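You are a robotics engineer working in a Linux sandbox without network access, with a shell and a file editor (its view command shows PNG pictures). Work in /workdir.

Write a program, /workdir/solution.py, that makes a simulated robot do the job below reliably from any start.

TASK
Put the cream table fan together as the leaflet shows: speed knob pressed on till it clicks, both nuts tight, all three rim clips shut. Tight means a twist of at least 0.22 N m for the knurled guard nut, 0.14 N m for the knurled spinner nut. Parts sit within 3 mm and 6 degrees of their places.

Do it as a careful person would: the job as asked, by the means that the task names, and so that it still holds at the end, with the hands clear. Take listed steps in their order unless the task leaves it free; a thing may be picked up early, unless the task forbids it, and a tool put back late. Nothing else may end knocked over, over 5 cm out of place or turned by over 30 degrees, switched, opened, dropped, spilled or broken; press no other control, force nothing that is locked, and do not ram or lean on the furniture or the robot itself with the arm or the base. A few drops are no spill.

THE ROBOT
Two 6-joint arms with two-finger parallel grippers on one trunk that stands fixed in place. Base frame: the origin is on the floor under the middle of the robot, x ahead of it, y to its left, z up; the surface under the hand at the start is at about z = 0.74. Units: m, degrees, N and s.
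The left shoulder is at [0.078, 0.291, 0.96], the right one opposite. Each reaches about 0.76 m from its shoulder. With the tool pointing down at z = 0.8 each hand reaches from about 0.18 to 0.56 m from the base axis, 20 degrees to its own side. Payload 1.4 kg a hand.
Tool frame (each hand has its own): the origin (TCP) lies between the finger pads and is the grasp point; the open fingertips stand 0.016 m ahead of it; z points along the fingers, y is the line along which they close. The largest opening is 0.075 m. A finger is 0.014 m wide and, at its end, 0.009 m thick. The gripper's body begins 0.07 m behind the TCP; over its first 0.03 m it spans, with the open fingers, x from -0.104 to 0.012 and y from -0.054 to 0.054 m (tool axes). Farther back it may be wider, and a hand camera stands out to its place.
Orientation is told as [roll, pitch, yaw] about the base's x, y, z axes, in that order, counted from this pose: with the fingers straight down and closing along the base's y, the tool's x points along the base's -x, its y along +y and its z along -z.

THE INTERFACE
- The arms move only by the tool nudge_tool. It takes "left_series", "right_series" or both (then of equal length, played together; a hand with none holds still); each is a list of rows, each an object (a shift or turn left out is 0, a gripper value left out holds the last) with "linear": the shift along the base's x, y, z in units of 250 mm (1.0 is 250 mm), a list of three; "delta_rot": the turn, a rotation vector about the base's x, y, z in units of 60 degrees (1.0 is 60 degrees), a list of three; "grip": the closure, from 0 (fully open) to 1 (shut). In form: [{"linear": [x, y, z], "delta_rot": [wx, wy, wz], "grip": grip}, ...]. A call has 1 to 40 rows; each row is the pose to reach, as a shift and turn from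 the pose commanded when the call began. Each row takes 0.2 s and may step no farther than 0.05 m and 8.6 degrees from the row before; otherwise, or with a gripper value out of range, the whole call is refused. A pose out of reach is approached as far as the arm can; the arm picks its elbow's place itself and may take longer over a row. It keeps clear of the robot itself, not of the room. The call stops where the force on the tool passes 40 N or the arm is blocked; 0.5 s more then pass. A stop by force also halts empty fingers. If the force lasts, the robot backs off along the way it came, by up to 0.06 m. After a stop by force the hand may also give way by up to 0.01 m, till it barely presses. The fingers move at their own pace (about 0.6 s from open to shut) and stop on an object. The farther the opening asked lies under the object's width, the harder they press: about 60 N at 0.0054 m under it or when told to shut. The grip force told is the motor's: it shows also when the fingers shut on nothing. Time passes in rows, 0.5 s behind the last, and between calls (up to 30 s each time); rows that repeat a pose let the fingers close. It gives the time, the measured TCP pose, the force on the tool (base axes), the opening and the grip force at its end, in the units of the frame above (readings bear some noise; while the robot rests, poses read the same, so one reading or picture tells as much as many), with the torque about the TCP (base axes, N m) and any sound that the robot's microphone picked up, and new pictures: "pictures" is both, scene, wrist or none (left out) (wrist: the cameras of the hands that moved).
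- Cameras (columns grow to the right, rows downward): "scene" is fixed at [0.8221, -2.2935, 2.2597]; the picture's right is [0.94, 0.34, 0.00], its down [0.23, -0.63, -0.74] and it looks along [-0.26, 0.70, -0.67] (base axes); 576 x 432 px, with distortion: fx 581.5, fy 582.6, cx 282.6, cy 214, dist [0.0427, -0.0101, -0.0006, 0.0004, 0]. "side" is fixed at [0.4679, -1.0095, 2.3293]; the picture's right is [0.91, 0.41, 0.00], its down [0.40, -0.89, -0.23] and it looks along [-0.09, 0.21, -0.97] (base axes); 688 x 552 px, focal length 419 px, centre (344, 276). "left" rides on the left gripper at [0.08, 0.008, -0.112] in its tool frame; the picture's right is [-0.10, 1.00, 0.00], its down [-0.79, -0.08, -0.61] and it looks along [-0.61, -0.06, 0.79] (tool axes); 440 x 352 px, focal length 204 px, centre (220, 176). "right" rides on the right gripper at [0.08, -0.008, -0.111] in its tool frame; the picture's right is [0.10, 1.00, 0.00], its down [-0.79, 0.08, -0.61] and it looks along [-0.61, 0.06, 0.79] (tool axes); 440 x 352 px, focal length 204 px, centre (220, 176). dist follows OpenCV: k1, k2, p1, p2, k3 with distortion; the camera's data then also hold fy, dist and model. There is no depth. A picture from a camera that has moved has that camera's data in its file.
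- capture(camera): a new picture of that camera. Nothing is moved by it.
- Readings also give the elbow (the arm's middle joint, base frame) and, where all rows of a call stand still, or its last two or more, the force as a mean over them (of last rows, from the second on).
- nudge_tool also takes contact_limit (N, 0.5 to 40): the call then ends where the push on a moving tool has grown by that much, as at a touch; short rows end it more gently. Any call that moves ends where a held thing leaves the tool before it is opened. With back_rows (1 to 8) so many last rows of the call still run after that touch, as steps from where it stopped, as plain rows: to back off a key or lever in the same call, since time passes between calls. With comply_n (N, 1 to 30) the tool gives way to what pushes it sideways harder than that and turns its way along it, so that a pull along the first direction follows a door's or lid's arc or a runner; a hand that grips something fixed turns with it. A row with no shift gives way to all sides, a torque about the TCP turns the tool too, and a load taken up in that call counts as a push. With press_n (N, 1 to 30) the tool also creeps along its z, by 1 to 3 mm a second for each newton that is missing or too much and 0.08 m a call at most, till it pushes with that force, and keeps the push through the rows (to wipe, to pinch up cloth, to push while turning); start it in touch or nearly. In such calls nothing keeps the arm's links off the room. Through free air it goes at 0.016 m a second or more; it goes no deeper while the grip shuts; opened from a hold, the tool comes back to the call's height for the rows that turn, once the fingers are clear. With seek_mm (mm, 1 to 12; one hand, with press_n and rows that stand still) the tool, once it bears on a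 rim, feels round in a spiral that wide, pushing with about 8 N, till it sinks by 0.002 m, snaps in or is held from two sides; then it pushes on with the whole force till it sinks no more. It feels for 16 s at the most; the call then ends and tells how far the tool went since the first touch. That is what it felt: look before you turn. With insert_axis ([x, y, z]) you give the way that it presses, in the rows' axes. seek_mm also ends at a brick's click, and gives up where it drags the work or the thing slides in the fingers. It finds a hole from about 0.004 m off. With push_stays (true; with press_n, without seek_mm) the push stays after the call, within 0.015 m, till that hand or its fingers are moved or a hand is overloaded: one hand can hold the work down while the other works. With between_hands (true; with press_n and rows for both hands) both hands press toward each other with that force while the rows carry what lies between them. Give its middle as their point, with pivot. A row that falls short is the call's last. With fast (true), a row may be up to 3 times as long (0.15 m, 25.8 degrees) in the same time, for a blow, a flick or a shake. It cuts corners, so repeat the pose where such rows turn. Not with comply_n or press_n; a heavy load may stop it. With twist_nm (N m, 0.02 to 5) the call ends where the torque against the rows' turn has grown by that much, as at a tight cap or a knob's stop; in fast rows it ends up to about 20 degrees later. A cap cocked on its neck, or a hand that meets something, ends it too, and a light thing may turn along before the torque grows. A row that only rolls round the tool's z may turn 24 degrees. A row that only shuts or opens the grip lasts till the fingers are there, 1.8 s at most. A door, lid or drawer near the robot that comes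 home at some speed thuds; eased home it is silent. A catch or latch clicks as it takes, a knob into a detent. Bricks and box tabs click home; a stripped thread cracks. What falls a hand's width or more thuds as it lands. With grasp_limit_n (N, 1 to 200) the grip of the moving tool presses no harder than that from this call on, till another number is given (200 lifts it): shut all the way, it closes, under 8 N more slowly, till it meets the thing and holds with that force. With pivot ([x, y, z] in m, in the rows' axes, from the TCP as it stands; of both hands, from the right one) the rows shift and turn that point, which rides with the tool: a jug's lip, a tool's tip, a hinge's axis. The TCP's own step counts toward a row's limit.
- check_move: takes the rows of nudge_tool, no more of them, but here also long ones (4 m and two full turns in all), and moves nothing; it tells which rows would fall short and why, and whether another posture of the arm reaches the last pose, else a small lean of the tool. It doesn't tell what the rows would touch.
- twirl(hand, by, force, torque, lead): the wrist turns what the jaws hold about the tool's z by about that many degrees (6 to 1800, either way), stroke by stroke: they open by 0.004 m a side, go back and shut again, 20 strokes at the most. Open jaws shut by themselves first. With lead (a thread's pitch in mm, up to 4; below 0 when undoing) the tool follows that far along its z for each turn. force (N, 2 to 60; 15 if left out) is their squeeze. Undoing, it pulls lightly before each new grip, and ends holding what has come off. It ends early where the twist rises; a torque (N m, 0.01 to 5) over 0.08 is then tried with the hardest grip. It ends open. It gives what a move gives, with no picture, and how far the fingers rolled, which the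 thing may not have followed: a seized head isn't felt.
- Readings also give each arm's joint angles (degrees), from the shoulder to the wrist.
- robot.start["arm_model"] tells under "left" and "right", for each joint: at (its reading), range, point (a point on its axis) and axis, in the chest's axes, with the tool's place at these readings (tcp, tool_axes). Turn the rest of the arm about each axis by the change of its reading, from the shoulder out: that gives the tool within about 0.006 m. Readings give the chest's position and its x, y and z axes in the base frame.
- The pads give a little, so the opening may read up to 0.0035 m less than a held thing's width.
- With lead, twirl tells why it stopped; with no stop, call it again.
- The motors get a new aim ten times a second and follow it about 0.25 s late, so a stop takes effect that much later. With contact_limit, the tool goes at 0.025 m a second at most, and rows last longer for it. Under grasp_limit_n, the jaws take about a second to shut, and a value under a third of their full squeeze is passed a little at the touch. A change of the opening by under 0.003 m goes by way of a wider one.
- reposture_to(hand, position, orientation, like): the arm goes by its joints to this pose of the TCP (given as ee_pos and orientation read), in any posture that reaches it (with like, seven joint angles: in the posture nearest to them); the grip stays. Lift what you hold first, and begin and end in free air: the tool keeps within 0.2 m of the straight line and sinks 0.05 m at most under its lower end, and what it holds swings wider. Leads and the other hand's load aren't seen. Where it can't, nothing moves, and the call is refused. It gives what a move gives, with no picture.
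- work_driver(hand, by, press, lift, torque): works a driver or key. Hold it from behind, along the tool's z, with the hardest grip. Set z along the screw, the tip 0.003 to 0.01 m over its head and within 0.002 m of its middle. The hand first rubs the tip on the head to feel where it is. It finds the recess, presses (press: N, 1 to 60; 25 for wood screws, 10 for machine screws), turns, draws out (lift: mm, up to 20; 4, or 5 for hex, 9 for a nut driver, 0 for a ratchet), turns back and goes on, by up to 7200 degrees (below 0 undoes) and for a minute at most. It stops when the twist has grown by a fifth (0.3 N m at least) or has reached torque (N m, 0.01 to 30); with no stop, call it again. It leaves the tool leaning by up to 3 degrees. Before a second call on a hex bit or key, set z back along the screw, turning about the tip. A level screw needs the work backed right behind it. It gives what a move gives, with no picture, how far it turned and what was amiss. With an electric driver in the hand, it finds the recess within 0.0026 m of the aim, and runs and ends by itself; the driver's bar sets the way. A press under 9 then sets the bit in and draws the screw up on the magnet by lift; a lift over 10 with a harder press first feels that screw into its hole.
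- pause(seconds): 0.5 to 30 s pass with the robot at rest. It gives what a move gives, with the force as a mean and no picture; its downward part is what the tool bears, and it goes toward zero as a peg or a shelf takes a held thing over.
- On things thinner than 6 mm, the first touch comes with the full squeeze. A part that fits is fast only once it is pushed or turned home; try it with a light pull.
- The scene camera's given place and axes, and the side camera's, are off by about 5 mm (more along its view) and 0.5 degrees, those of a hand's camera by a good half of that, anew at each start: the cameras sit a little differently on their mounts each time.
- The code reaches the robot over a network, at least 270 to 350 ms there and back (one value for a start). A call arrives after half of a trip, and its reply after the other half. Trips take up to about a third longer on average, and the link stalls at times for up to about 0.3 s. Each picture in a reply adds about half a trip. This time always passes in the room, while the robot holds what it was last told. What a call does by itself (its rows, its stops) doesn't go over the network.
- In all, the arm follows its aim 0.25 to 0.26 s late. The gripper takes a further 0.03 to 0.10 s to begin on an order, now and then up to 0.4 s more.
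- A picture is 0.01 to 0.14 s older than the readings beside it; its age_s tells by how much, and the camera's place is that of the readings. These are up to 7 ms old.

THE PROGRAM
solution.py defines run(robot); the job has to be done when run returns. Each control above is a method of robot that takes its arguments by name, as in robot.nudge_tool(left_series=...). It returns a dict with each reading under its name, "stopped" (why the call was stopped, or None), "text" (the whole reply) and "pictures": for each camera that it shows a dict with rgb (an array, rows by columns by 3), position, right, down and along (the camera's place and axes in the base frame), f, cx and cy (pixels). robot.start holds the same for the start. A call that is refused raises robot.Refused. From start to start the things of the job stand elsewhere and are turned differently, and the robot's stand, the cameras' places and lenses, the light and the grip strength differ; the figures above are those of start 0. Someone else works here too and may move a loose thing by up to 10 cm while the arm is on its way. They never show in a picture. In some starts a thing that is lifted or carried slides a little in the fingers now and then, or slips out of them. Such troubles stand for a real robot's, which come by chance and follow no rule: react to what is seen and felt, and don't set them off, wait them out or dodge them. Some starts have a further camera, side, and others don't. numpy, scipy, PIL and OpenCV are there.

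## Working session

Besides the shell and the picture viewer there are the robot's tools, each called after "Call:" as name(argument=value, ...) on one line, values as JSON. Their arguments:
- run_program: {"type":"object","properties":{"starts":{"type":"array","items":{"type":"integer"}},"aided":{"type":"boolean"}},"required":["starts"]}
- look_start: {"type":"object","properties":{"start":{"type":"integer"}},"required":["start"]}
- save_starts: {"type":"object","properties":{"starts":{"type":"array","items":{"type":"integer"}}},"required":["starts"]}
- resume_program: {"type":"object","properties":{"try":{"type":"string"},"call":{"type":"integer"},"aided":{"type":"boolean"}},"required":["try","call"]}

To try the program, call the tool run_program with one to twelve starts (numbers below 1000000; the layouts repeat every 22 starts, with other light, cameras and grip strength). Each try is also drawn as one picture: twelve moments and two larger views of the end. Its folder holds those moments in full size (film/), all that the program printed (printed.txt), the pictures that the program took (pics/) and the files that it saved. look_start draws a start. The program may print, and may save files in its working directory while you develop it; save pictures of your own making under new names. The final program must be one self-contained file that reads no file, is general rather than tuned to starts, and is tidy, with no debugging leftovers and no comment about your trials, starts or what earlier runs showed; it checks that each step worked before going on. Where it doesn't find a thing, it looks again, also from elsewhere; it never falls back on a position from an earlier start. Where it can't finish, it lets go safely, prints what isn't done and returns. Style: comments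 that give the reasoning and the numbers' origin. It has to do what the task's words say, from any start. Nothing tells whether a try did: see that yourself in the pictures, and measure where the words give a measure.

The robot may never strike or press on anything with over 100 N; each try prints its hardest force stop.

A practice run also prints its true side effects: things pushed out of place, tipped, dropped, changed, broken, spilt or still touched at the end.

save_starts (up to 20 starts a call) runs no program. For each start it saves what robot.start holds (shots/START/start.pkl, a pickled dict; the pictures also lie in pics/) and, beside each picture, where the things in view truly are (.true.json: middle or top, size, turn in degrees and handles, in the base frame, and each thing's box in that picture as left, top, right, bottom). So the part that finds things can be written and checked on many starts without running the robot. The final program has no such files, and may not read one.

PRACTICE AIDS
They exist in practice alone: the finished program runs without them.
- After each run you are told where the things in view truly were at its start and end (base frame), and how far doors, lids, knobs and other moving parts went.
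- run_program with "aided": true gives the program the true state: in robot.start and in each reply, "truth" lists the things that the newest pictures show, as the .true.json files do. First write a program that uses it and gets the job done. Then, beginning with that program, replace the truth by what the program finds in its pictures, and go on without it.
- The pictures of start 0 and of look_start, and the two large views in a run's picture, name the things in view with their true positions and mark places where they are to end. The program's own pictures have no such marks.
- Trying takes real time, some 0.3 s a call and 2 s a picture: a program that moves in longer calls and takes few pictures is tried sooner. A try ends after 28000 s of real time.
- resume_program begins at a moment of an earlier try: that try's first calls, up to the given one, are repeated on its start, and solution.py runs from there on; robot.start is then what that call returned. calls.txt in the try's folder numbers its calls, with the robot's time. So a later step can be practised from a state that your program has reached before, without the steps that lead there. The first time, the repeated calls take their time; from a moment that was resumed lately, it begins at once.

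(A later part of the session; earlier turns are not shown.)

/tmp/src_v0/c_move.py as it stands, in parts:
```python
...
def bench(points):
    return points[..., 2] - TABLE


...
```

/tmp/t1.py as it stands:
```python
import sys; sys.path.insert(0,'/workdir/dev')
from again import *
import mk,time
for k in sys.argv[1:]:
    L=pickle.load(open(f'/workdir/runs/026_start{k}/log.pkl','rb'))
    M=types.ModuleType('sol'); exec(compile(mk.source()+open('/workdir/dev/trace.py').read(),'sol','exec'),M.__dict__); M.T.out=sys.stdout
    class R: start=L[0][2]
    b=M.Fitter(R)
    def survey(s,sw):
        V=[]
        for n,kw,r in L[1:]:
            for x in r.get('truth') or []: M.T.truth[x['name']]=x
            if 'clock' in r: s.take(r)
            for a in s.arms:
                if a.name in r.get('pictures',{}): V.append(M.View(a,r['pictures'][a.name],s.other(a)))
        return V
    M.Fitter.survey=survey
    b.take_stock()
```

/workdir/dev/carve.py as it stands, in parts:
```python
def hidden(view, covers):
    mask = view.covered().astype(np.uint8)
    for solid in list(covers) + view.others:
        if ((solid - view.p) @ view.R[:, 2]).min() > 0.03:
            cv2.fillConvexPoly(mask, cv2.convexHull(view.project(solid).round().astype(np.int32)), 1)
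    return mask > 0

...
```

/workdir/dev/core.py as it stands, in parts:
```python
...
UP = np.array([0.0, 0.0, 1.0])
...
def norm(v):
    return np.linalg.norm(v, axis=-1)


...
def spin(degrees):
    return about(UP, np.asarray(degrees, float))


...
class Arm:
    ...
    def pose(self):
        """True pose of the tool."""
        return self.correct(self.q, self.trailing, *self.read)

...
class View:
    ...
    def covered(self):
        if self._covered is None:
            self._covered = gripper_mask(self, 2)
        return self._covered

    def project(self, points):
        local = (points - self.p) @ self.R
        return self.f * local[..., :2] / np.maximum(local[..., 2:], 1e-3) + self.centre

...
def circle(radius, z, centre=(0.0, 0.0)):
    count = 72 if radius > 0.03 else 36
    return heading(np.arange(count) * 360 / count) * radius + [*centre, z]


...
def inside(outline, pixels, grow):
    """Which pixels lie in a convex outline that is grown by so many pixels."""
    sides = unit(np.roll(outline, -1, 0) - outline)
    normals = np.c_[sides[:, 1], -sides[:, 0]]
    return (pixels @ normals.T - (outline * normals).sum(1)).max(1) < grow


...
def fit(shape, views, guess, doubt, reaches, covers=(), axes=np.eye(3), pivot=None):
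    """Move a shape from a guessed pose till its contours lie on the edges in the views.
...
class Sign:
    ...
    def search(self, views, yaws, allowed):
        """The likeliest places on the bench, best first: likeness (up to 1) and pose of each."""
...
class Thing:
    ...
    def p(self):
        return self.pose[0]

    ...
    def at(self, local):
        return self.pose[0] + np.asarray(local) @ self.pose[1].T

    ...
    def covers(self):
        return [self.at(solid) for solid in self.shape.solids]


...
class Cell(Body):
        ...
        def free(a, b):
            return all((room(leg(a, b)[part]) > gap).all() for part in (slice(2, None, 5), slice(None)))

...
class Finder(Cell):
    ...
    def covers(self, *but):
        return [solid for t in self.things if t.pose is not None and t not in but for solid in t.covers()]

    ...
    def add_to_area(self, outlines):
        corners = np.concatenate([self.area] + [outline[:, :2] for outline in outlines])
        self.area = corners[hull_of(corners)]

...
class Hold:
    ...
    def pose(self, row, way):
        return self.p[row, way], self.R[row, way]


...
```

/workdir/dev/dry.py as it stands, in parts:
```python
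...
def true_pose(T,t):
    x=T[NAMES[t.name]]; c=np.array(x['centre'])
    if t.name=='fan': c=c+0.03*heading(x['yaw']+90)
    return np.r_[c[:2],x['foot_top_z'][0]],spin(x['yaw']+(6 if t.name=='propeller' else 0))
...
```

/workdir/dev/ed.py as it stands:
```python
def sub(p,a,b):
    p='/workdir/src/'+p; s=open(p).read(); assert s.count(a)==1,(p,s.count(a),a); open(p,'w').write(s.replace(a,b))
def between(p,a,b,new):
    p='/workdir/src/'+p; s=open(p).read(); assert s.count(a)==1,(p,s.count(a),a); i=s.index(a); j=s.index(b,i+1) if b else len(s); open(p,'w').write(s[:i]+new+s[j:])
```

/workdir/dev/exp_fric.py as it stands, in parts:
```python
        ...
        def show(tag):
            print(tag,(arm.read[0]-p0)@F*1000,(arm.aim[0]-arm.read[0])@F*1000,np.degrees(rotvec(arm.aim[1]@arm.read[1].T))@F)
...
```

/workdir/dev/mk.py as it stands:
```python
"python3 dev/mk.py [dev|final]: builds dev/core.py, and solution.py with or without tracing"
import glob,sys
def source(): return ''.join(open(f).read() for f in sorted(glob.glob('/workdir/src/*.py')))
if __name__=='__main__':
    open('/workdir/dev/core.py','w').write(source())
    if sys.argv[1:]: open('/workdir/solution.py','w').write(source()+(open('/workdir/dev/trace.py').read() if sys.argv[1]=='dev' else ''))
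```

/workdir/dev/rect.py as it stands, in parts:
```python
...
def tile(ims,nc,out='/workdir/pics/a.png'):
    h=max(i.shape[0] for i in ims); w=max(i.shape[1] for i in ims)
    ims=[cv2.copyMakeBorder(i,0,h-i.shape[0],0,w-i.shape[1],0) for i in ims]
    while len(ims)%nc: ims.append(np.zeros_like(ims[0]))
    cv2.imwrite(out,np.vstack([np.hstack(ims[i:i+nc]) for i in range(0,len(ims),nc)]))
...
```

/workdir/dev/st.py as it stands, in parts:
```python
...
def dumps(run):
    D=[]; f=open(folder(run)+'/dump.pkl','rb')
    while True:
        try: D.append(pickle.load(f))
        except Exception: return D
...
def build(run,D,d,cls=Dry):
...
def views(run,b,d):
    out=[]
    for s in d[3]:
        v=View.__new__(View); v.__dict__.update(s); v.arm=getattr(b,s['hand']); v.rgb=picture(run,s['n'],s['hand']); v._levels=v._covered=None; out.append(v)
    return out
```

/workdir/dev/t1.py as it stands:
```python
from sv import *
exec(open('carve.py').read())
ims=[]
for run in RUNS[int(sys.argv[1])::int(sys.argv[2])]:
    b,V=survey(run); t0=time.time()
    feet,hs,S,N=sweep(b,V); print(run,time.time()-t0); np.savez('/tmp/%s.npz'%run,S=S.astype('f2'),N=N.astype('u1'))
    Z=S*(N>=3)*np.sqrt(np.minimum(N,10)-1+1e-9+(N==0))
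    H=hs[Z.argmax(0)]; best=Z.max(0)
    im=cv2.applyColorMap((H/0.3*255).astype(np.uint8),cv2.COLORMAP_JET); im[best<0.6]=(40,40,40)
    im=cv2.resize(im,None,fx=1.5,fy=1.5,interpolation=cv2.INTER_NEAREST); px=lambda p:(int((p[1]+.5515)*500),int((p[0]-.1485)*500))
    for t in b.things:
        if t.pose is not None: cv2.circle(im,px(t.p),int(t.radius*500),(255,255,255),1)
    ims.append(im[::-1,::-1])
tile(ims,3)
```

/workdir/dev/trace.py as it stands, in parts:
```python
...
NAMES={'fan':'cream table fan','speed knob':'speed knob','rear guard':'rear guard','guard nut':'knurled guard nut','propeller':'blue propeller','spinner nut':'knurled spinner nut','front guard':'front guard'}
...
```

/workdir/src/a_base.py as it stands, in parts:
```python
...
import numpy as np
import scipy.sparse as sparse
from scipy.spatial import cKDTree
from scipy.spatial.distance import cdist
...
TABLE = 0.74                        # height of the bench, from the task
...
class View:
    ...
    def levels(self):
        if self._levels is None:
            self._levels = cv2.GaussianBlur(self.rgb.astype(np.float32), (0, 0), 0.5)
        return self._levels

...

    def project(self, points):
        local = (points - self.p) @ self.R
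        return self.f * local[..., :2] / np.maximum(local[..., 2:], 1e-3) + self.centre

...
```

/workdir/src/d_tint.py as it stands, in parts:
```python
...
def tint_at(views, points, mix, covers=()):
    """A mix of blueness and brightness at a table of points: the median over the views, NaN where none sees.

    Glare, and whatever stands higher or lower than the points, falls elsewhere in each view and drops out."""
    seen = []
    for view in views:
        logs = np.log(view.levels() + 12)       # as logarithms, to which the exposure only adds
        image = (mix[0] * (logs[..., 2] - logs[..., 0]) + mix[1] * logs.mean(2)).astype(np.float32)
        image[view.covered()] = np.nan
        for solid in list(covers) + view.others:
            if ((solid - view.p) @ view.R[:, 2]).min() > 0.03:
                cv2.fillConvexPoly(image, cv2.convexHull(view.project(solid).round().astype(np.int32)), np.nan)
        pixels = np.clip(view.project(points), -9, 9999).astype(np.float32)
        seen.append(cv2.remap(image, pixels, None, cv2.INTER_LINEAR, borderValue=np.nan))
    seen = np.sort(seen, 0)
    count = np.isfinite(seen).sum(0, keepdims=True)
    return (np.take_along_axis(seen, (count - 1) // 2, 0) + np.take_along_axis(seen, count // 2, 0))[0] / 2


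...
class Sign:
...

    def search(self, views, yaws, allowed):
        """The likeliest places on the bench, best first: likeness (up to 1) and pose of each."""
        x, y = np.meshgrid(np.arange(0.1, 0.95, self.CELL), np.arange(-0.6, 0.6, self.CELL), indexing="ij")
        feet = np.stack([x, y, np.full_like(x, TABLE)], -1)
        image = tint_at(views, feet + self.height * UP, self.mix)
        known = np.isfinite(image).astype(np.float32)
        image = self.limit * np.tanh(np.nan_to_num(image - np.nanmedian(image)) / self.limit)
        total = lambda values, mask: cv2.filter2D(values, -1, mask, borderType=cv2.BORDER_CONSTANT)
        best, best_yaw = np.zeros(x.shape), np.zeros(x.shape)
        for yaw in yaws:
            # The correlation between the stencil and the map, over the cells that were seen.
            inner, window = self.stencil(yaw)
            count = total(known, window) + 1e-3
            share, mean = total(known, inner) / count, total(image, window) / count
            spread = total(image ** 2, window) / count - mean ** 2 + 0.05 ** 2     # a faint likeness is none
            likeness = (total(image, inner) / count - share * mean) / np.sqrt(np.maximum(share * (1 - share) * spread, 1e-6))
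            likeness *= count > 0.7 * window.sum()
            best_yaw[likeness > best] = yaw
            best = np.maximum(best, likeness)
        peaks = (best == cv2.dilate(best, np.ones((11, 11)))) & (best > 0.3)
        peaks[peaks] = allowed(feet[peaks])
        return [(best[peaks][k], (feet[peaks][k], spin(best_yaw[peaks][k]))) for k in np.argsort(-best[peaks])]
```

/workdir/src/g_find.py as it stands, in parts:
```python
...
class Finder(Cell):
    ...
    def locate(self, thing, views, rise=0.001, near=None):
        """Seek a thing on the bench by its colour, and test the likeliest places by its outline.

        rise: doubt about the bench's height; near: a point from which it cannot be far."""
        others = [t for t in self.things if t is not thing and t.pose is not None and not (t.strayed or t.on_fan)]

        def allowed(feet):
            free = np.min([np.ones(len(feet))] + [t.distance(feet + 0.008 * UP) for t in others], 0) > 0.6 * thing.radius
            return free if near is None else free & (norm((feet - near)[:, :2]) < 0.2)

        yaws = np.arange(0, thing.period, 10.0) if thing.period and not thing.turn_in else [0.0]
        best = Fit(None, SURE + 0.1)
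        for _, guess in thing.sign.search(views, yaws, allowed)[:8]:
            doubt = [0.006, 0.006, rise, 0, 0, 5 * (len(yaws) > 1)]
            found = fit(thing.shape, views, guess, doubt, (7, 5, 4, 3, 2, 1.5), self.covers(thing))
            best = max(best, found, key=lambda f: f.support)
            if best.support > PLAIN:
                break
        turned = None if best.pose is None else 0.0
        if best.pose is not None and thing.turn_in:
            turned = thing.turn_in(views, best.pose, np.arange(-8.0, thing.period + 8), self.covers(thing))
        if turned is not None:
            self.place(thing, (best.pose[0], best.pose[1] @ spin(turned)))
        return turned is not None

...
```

```bash
cd /workdir; tail -12 runs/031_start104/trace.txt | cut -c1-200; cat runs/031_start104/printed.txt; ls runs/031_start104; tail -20 solution.py; cat runs/031_start104/solution.py | tail -12
```

```text
  71   128   locate(guard nut,(v,v,v,v,v,v,v)) -> True [513.  202.7 744.1] y0.0 t0.0 
  71   128     fit speed knob 34 s0.95 [ 1.1 -1.1  2.9] [-0. -0.  0.]
  71   128   locate(speed knob,(v,v,v,v,v,v,v)) -> True [498.6 126.4 742.9] y0.0 t0.0 
  71   128     fit spinner nut 34 s0.14 [ 0.9  4.3 -6.7] [-0.  0. -0.]
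  71   128     fit spinner nut 34 s0.06 [-4.1  0.8 -1.4] [-0. -0. -0.]
  71   128     fit spinner nut 34 s0.30 [ 4.4 -5.9  1.4] [-0. -0.  0.]
  71   128     fit spinner nut 34 s0.28 [ 4.4 -4.   0.1] [-0. -0. -0.]
  71   128     fit spinner nut 34 s0.29 [ 2.9 -7.6 -0.2] [-0. -0. -0.]
  71   128     fit spinner nut 34 s0.29 [ 3.5 -7.9 -0.2] [-0. -0. -0.]
  71   128     fit spinner nut 34 s0.17 [-2.3 -3.3  9.3] [ 0. -0.  0.]
  71   128     fit spinner nut 34 s0.35 [-5.4  5.   6.5] [ 0. -0.  0.]
  71   128   locate(spinner nut,(v,v,v,v,v,v,v)) -> False None cpu4
ended early: lost
calls 71 clock 128.1 real 202 cpu 27
calls.txt
dump.pkl
film
film.png
log.pkl
pics
printed.txt
solution.py
trace.txt
Fitter.__init__=_i
def stop_after(name):
    f=getattr(Fitter,name)
    def g(s,*a):
        try: f(s,*a)
        finally: raise Enough
    g.__name__=name; setattr(Fitter,name,g)
_run=run
def run(robot):
    T.out=open('trace.txt','w'); T.dump=open('dump.pkl','wb'); t0=_time.time()
    try: _run(Rec(robot,open('log.pkl','wb')))
    except Enough: print('ended early: lost')
    finally: print('calls',T.n,'clock',T.clock,'real %.0f cpu %.0f'%(_time.time()-t0,_time.process_time()))

_survey=Fitter.survey
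def _sv(s,swerve=0.0):
    if swerve: raise Enough
    return _survey(s,swerve)
Fitter.survey=_sv
stop_after('take_stock')
def run(robot):
    T.out=open('trace.txt','w'); T.dump=open('dump.pkl','wb'); t0=_time.time()
    try: _run(Rec(robot,open('log.pkl','wb')))
    except Enough: print('ended early: lost')
    finally: print('calls',T.n,'clock',T.clock,'real %.0f cpu %.0f'%(_time.time()-t0,_time.process_time()))

_survey=Fitter.survey
def _sv(s,swerve=0.0):
    if swerve: raise Enough
    return _survey(s,swerve)
Fitter.survey=_sv
stop_after('take_stock')
```

```bash
cd /workdir/dev; export OMP_NUM_THREADS=1 OPENBLAS_NUM_THREADS=1; python3 mk.py; cat > sv.py <<'E'
"b,V=survey(run): the calibrated survey of a traced run"
from st import *
def survey(run,cls=Dry):
    D=dumps(run); first=min(y[0] for y in D if len(y[3])>15)
    k=max(i for i,x in enumerate(D) if len(x[3])>15 and x[0]==first)
    d=D[k]; b=build(run,D,d,cls); b.area=np.zeros((0,2))
    b.add_to_area([circle(t.radius,0,t.p[:2]) for t in b.things if t.pose is not None])
    return b,views(run,b,d)
def truths(b):
    "true poses of the things, in the run's frame (fitted by those that were found)"
    T={t:true_pose(b.truth,t) for t in b.things if NAMES[t.name] in b.truth}
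    ts=[t for t in T if t.pose is not None]
    A=np.array([T[t][0] for t in ts]); B=np.array([t.p for t in ts]); a,c=A-A.mean(0),B-B.mean(0)
    ang=np.degrees(np.arctan2(np.cross(a,c)[:,2].sum(),(a*c)[:,:2].sum())); s=B.mean(0)-spin(ang)@A.mean(0)
    return {t:(spin(ang)@p+s,spin(ang)@R) for t,(p,R) in T.items()}
RUNS=sorted(os.path.basename(f) for f in glob.glob('/workdir/runs/031*'))
OLD=sorted(os.path.basename(f) for f in glob.glob('/workdir/runs/030*'))
E
cat > t4.py <<'E'
from sv import *
import core
b,V=survey('031_start104'); T=truths(b); t=b.spinner; print(T[t][0])
ims=[]
for v in V:
    u=v.project(T[t][0]+0.01*UP)
    if 10<u[0]<430 and 10<u[1]<340 and not v.covered()[int(u[1]),int(u[0])]: ims.append(show(core,v,[(t.shape,T[t])],r=35,sc=3,dots=False))
print(len(ims)); tile(ims[:18],6)
f=fit(t.shape,V,T[t],[0.006,0.006,0.006,0,0,0],(7,5,4,3,2,1.5),b.covers(t)); print(f.support,f.pose[0])
for l,g in t.sign.search(V,[0.0],lambda f:np.ones(len(f),bool))[:40]:
    if norm((g[0]-T[t][0])[:2])<0.02: print('**',end='')
    print(round(l,2),g[0][:2],end='; ')
E
python3 t4.py
```

```text
[0.547 0.056 0.743]
22
0.9028901734104047 [0.548 0.056 0.742]
0.62 [ 0.638 -0.008]; 0.58 [0.365 0.392]; 0.54 [ 0.178 -0.068]; 0.53 [0.225 0.342]; 0.51 [0.195 0.367]; 0.5 [0.255 0.317]; 0.48 [0.283 0.29 ]; 0.48 [0.683 0.342]; 0.47 [0.818 0.012]; 0.47 [ 0.843 -0.003]; 0.45 [0.688 0.01 ]; 0.45 [0.335 0.275]; 0.44 [ 0.663 -0.085]; **0.44 [0.553 0.055]; 0.43 [0.17  0.097]; 0.42 [ 0.703 -0.028]; 0.42 [0.883 0.587]; 0.42 [ 0.173 -0.418]; 0.42 [0.883 0.042]; 0.42 [0.415 0.507]; 0.41 [0.733 0.1  ]; 0.4 [0.31  0.247]; 0.4 [ 0.183 -0.318]; 0.4 [0.19  0.127]; 0.4 [ 0.703 -0.333]; 0.39 [ 0.18 -0.21]; 0.39 [ 0.248 -0.085]; 0.38 [ 0.723 -0.07 ]; 0.38 [0.338 0.425]; 0.37 [ 0.478 -0.568]; 0.37 [ 0.535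 -0.483]; 0.37 [0.613 0.255]; 0.37 [0.453 0.007]; 0.37 [ 0.388 -0.103]; 0.37 [0.783 0.052]; 0.36 [ 0.415 -0.033]; 0.36 [0.473 0.01 ]; 0.36 [0.22  0.557]; 0.36 [0.56  0.265]; 0.35 [ 0.525 -0.58 ]; 
```

View /workdir/pics/a.png

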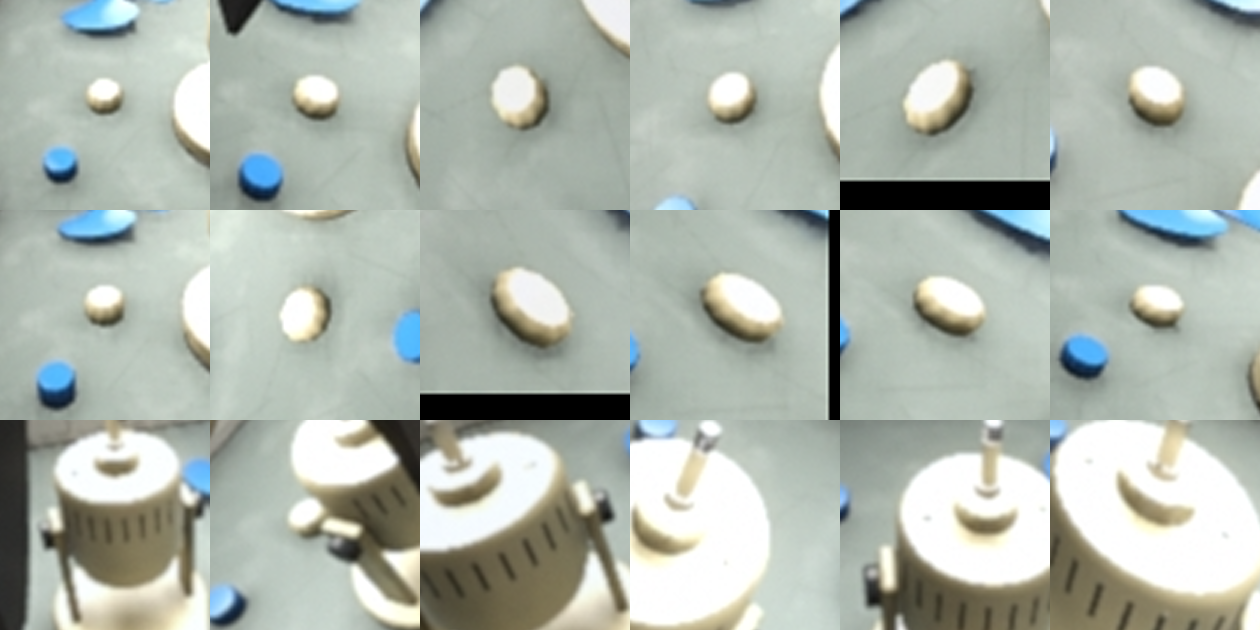

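```bash
cd /workdir/dev; export OMP_NUM_THREADS=1 OPENBLAS_NUM_THREADS=1; sed -i 's/^tile(ims,3)/tile(ims,3,"\/workdir\/pics\/%s.png"%"ab"[int(sys.argv[1])])/' t1.py; (python3 t1.py 0 2 & python3 t1.py 1 2; wait)
```

```text
031_start102 9.899157524108887
031_start104 9.724411487579346
031_start106 9.19906234741211
031_start108 10.06164026260376
031_start86 9.700839519500732
031_start98 9.352998733520508
031_start101 9.718712329864502
031_start103 9.907362461090088
031_start105 9.446826696395874
031_start107 10.176124095916748
031_start109 9.474645137786865
031_start87 9.473737001419067
```

View /workdir/pics/a.png

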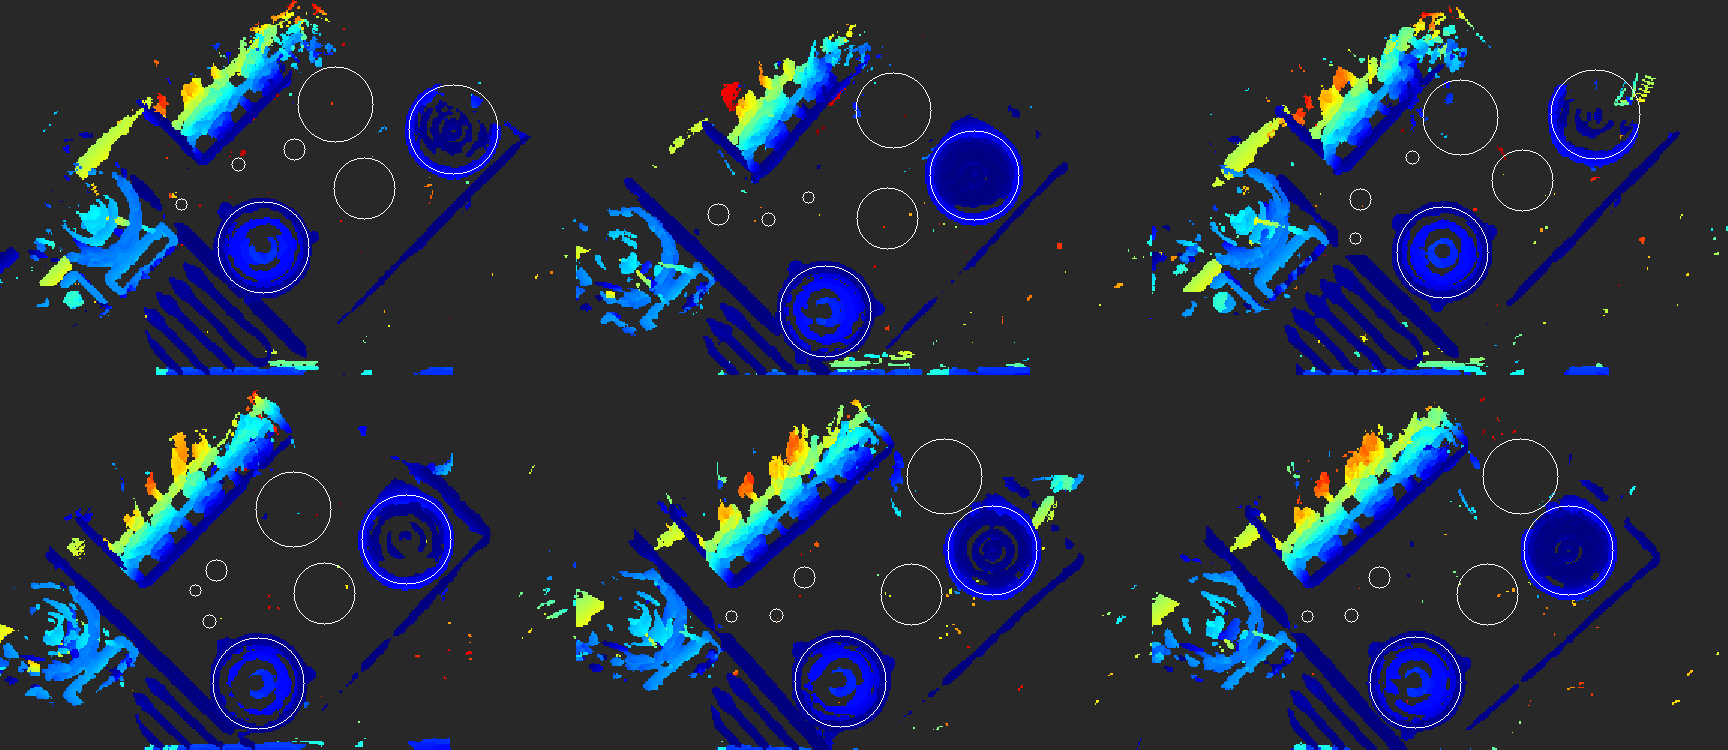

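```bash
cd /workdir/dev; export OMP_NUM_THREADS=1 OPENBLAS_NUM_THREADS=1; cat > t5.py <<'E'
from sv import *
b,V=survey(sys.argv[1])
tile([cv2.resize(np.ascontiguousarray(V[k].rgb[::-1,::-1,::-1]),None,fx=1.4,fy=1.4,interpolation=cv2.INTER_CUBIC) for k in (4,8,13,14,15,16)],3)
print([V[k].p for k in (4,8,13,14,15,16)])
E
python3 t5.py 031_start87
```

```text
[array([0.352, 0.202, 1.104]), array([0.262, 0.106, 1.097]), array([0.295, 0.158, 1.112]), array([0.283, 0.25 , 1.115]), array([0.219, 0.227, 1.1  ]), array([0.217, 0.334, 1.108])]
```

View /workdir/pics/a.png

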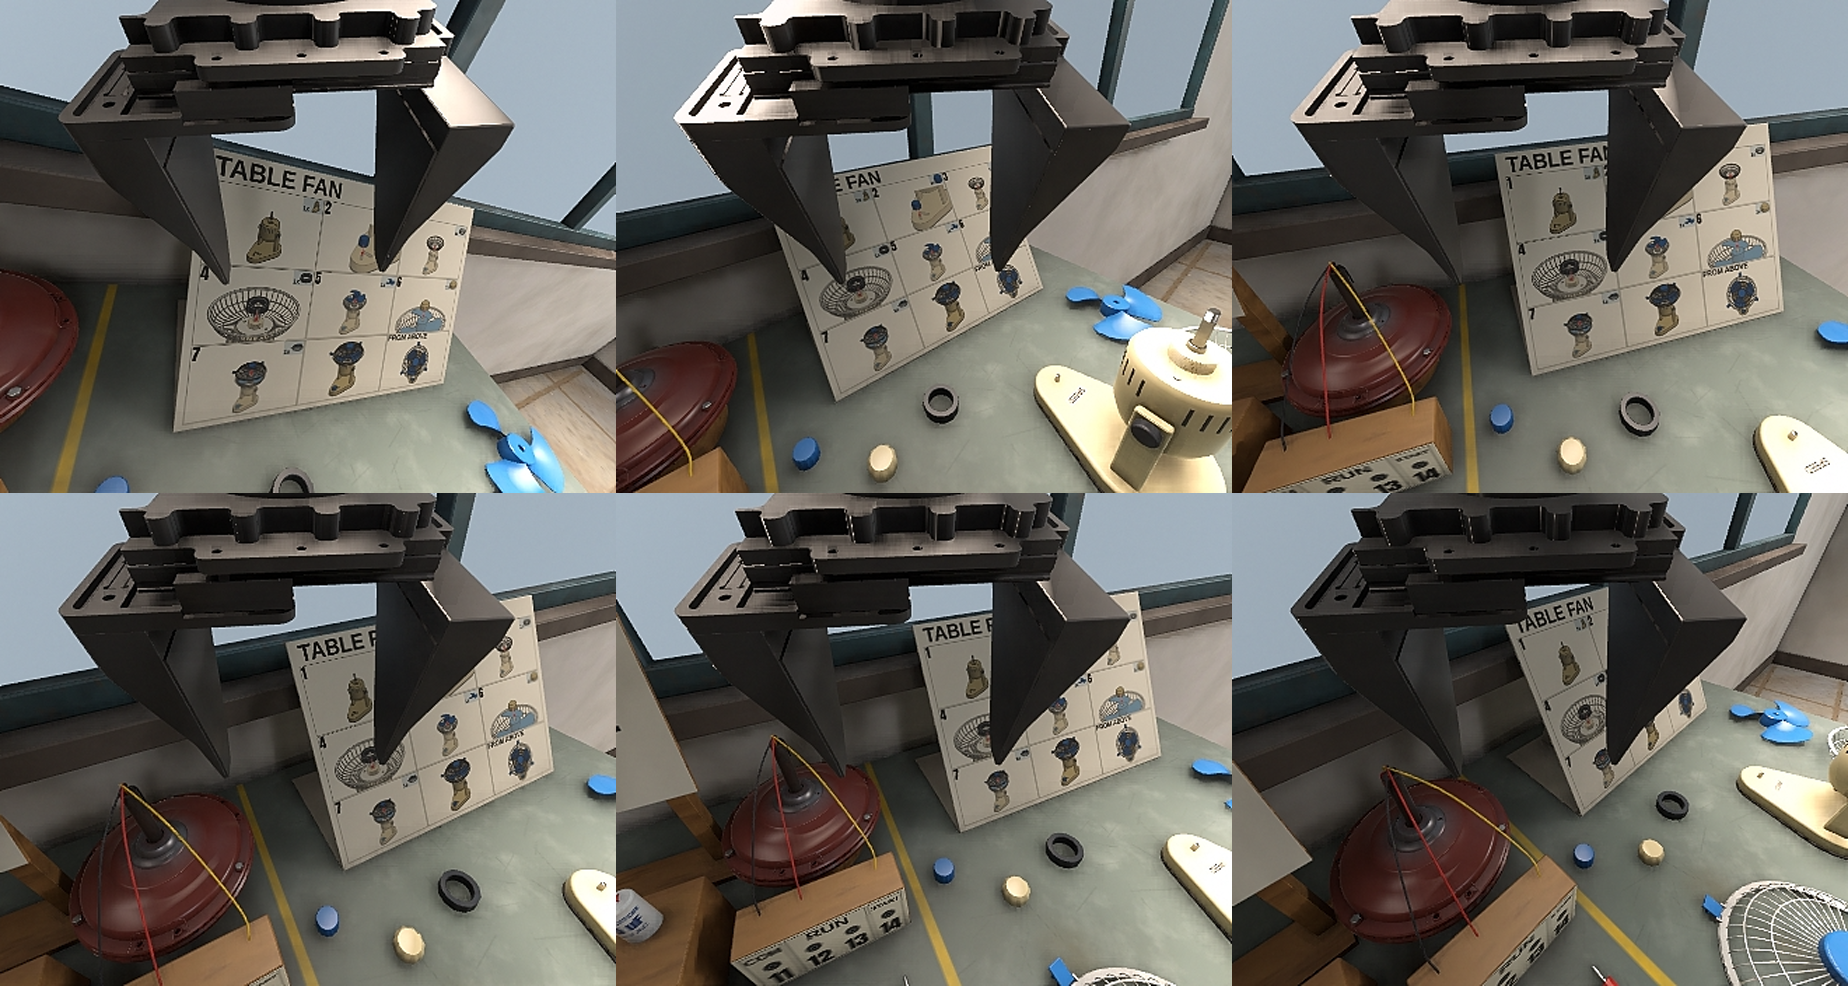

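```bash
cd /workdir; export OMP_NUM_THREADS=1 OPENBLAS_NUM_THREADS=1; cat > src/d_waste.py <<'E'
E
rm src/d_waste.py
cat > src/d_unknown.py <<'E'


# ---------------------------------------------------------------- whatever else stands on the bench

def sweep(views, covers, x, y, heights):
    """How well the views agree on the texture at each point of a grid over the bench.

    They agree where there is a surface. The mark is their mean correlation, scaled by how many see the point."""
    images = []
    for view in views:
        images.append(np.log(view.levels() + 12))
        images[-1][view.hidden(covers)] = np.nan
    blur = lambda image: cv2.GaussianBlur(image, (7, 7), 0)
    power = lambda image: cv2.transform(image * image, np.full((1, 3), 1 / 3))
    marks = []
    for height in heights:
        total, own, count = np.zeros((len(x), len(y), 3), np.float32), 0.0, 0
        for view, image in zip(views, images):
            lens = np.c_[view.f * np.eye(3, 2), np.r_[view.centre, 1]]
            offset = np.array([x[0], y[0], TABLE + height]) - view.p
            layer = cv2.warpPerspective(image, lens @ view.R.T @ np.c_[[0, y[1] - y[0], 0], [x[1] - x[0], 0, 0], offset],
                                        (len(y), len(x)), flags=cv2.INTER_LINEAR | cv2.WARP_INVERSE_MAP,
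                                        borderValue=(np.nan,) * 4)
            layer -= blur(layer)
            contrast = blur(power(layer))
            # From farther than 0.55 m a pixel is larger than a cell. A contrast under 3 % is grain.
            seen = np.isfinite(contrast) & ((x[:, None] - view.p[0]) ** 2 + (y - view.p[1]) ** 2 + offset[2] ** 2 < 0.55 ** 2)
            layer = cv2.patchNaNs(layer, 0) * np.where(seen, (contrast + 0.03 ** 2) ** -0.5, 0)[..., None]
            total, own, count = total + layer, own + power(layer), count + seen
        agreement = blur((power(total) - own) / np.maximum(count * (count - 1), 1))
        marks.append(agreement * np.sqrt(np.clip(count - 1, 0, 9)) * (count > 2))
    return np.array(marks)


def find_clutter(views, covers, spots, free):
    """Distance function of what stands on the bench outside the covers.

    spots: points known from the calibration; free: tells the points at which there can be nothing."""
    cell, layer = 0.003, 0.004
    x, y, heights = np.arange(0.2, 0.9, cell), np.arange(-0.55, 0.6, cell), np.arange(0, 0.32, layer)
    marks = sweep(views, covers, x, y, heights)
    # The best match of each column counts, and over it any good one: a rod may hang over a housing.
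    best = marks.argmax(0)
    solid = (marks > 0.6) & (marks == ndimage.maximum_filter1d(marks, 7, 0)) & (np.arange(len(heights))[:, None, None] >= best)
    solid[:3] = False       # what is flatter than 12 mm is in nobody's way
    blobs = ndimage.label(ndimage.maximum_filter1d(solid, 3, 0), np.ones((3, 3, 3)))[0] * solid
    solid &= np.bincount(blobs.ravel())[blobs] > 20      # chance matches are small
    k, i, j = np.nonzero(solid)
    points = np.c_[x[i], y[j], TABLE + heights[k]]
    if len(spots) > 3:
        points = np.r_[points, spots[cKDTree(spots).query(spots, 3)[0][:, 2] < 0.03]]
    points = points[~free(points)]
    # A plain face shows no texture, only its edges: close the gaps, and take all under a surface for solid.
    voxel, corner = 0.005, np.array([0.0, -0.8, TABLE])
    top = np.zeros((240, 320), np.float32)
    cells = ((points - corner) / voxel).round().astype(int)
    cells = cells[((cells[:, :2] >= 0) & (cells[:, :2] < top.shape)).all(1)]
    np.maximum.at(top, (cells[:, 0], cells[:, 1]), cells[:, 2])
    top = cv2.morphologyEx(top, cv2.MORPH_CLOSE, cv2.getStructuringElement(cv2.MORPH_ELLIPSE, (11, 11)))
    air = np.maximum(np.arange(100), 1) > top[..., None]
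    air[0, 0, 0] = False
    field = ndimage.distance_transform_edt(air, voxel).astype(np.float32)
    return lambda points: ndimage.map_coordinates(field, np.moveaxis((points - corner) / voxel, -1, 0), order=1, mode="nearest")
E
python3 - <<'E'
import sys; sys.path.insert(0,'dev'); from ed import *
sub('a_base.py','import scipy.sparse as sparse\n','from scipy import ndimage, sparse\n')
sub('a_base.py','''    def project(self, points):
        local''','''    def hidden(self, covers):
        """Pixels that the hands or some convex solids cover."""
        mask = self.covered().astype(np.uint8)
        for solid in list(covers) + self.others:
            if ((solid - self.p) @ self.R[:, 2]).min() > 0.03:
                cv2.fillConvexPoly(mask, cv2.convexHull(self.project(solid).round().astype(np.int32)), 1)
        return mask > 0

    def project(self, points):
        local''')
between('d_tint.py','        image[view.covered()] = np.nan','        pixels = np.clip(view.project(points)','        image[view.hidden(covers)] = np.nan\n')
sub('d_tint.py','def search(self, views, yaws, allowed):','def search(self, views, yaws, allowed, covers):')
sub('d_tint.py','feet + self.height * UP, self.mix)','feet + self.height * UP, self.mix, covers)')
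sub('g_find.py','thing.sign.search(views, yaws, allowed)[:8]','thing.sign.search(views, yaws, allowed, self.covers(thing))[:12]')
E
cat dev/ed.py; sed -n 8,22p src/d_tint.py; python3 dev/mk.py; cd dev; cat > t1.py <<'E'
from sv import *
ims=[]
for run in RUNS[int(sys.argv[1])::2]:
    b,V=survey(run); t0=time.time(); T=truths(b)
    for t in b.things:
        if t.pose is None: t.pose=T[t]
    b.add_to_area([circle(t.radius,0,t.p[:2]) for t in b.things])
    covers=b.covers()+[t.at(t.outline) for t in (b.rear,b.front)]
    f=find_clutter(V,covers,np.zeros((0,3)),lambda p:inside(b.area,p[:,:2],0.0)); print(run,time.time()-t0)
    x,y,z=np.meshgrid(np.arange(0.15,0.9,.002),np.arange(-.55,.6,.002),np.arange(0.005,0.33,0.005)+TABLE,indexing='ij')
    H=(f(np.stack([x,y,z],-1))<0.002).sum(2)*0.005
    im=cv2.applyColorMap((H/0.3*255).clip(0,255).astype(np.uint8),cv2.COLORMAP_JET); im[H==0]=(40,40,40)
    px=lambda p:(int((p[1]+.55)*500),int((p[0]-.15)*500))
    for t in b.things: cv2.circle(im,px(t.p),int(t.radius*500),(255,255,255),1)
    ims.append(im[::-1,::-1])
tile(ims,3,"/workdir/pics/%s.png"%"ab"[int(sys.argv[1])])
E
(python3 t1.py 0 & python3 t1.py 1; wait); python3 -c "
import cv2,numpy as np
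cv2.imwrite('/workdir/pics/a.png',np.vstack([cv2.imread('/workdir/pics/%s.png'%c) for c in 'ab']))"
```

```text
def sub(p,a,b):
    p='/workdir/src/'+p; s=open(p).read(); assert s.count(a)==1,(p,s.count(a),a); open(p,'w').write(s.replace(a,b))
def between(p,a,b,new):
    p='/workdir/src/'+p; s=open(p).read(); assert s.count(a)==1,(p,s.count(a),a); i=s.index(a); j=s.index(b,i+1) if b else len(s); open(p,'w').write(s[:i]+new+s[j:])
def tint_at(views, points, mix, covers=()):
    """A mix of blueness and brightness at a table of points: the median over the views, NaN where none sees.

    Glare, and whatever stands higher or lower than the points, falls elsewhere in each view and drops out."""
    seen = []
    for view in views:
        logs = np.log(view.levels() + 12)       # as logarithms, to which the exposure only adds
        image = (mix[0] * (logs[..., 2] - logs[..., 0]) + mix[1] * logs.mean(2)).astype(np.float32)
        image[view.hidden(covers)] = np.nan
        pixels = np.clip(view.project(points), -9, 9999).astype(np.float32)
        seen.append(cv2.remap(image, pixels, None, cv2.INTER_LINEAR, borderValue=np.nan))
    seen = np.sort(seen, 0)
    count = np.isfinite(seen).sum(0, keepdims=True)
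    return (np.take_along_axis(seen, (count - 1) // 2, 0) + np.take_along_axis(seen, count // 2, 0))[0] / 2

031_start101 11.849467515945435
031_start103 11.887847661972046
031_start105 11.986067533493042
031_start107 12.627019166946411
031_start109 11.879171371459961
031_start87 11.852433443069458
031_start102 11.928896188735962
031_start104 11.586434125900269
031_start106 12.22789978981018
031_start108 13.340736150741577
031_start86 12.049453020095825
031_start98 11.621048212051392
```

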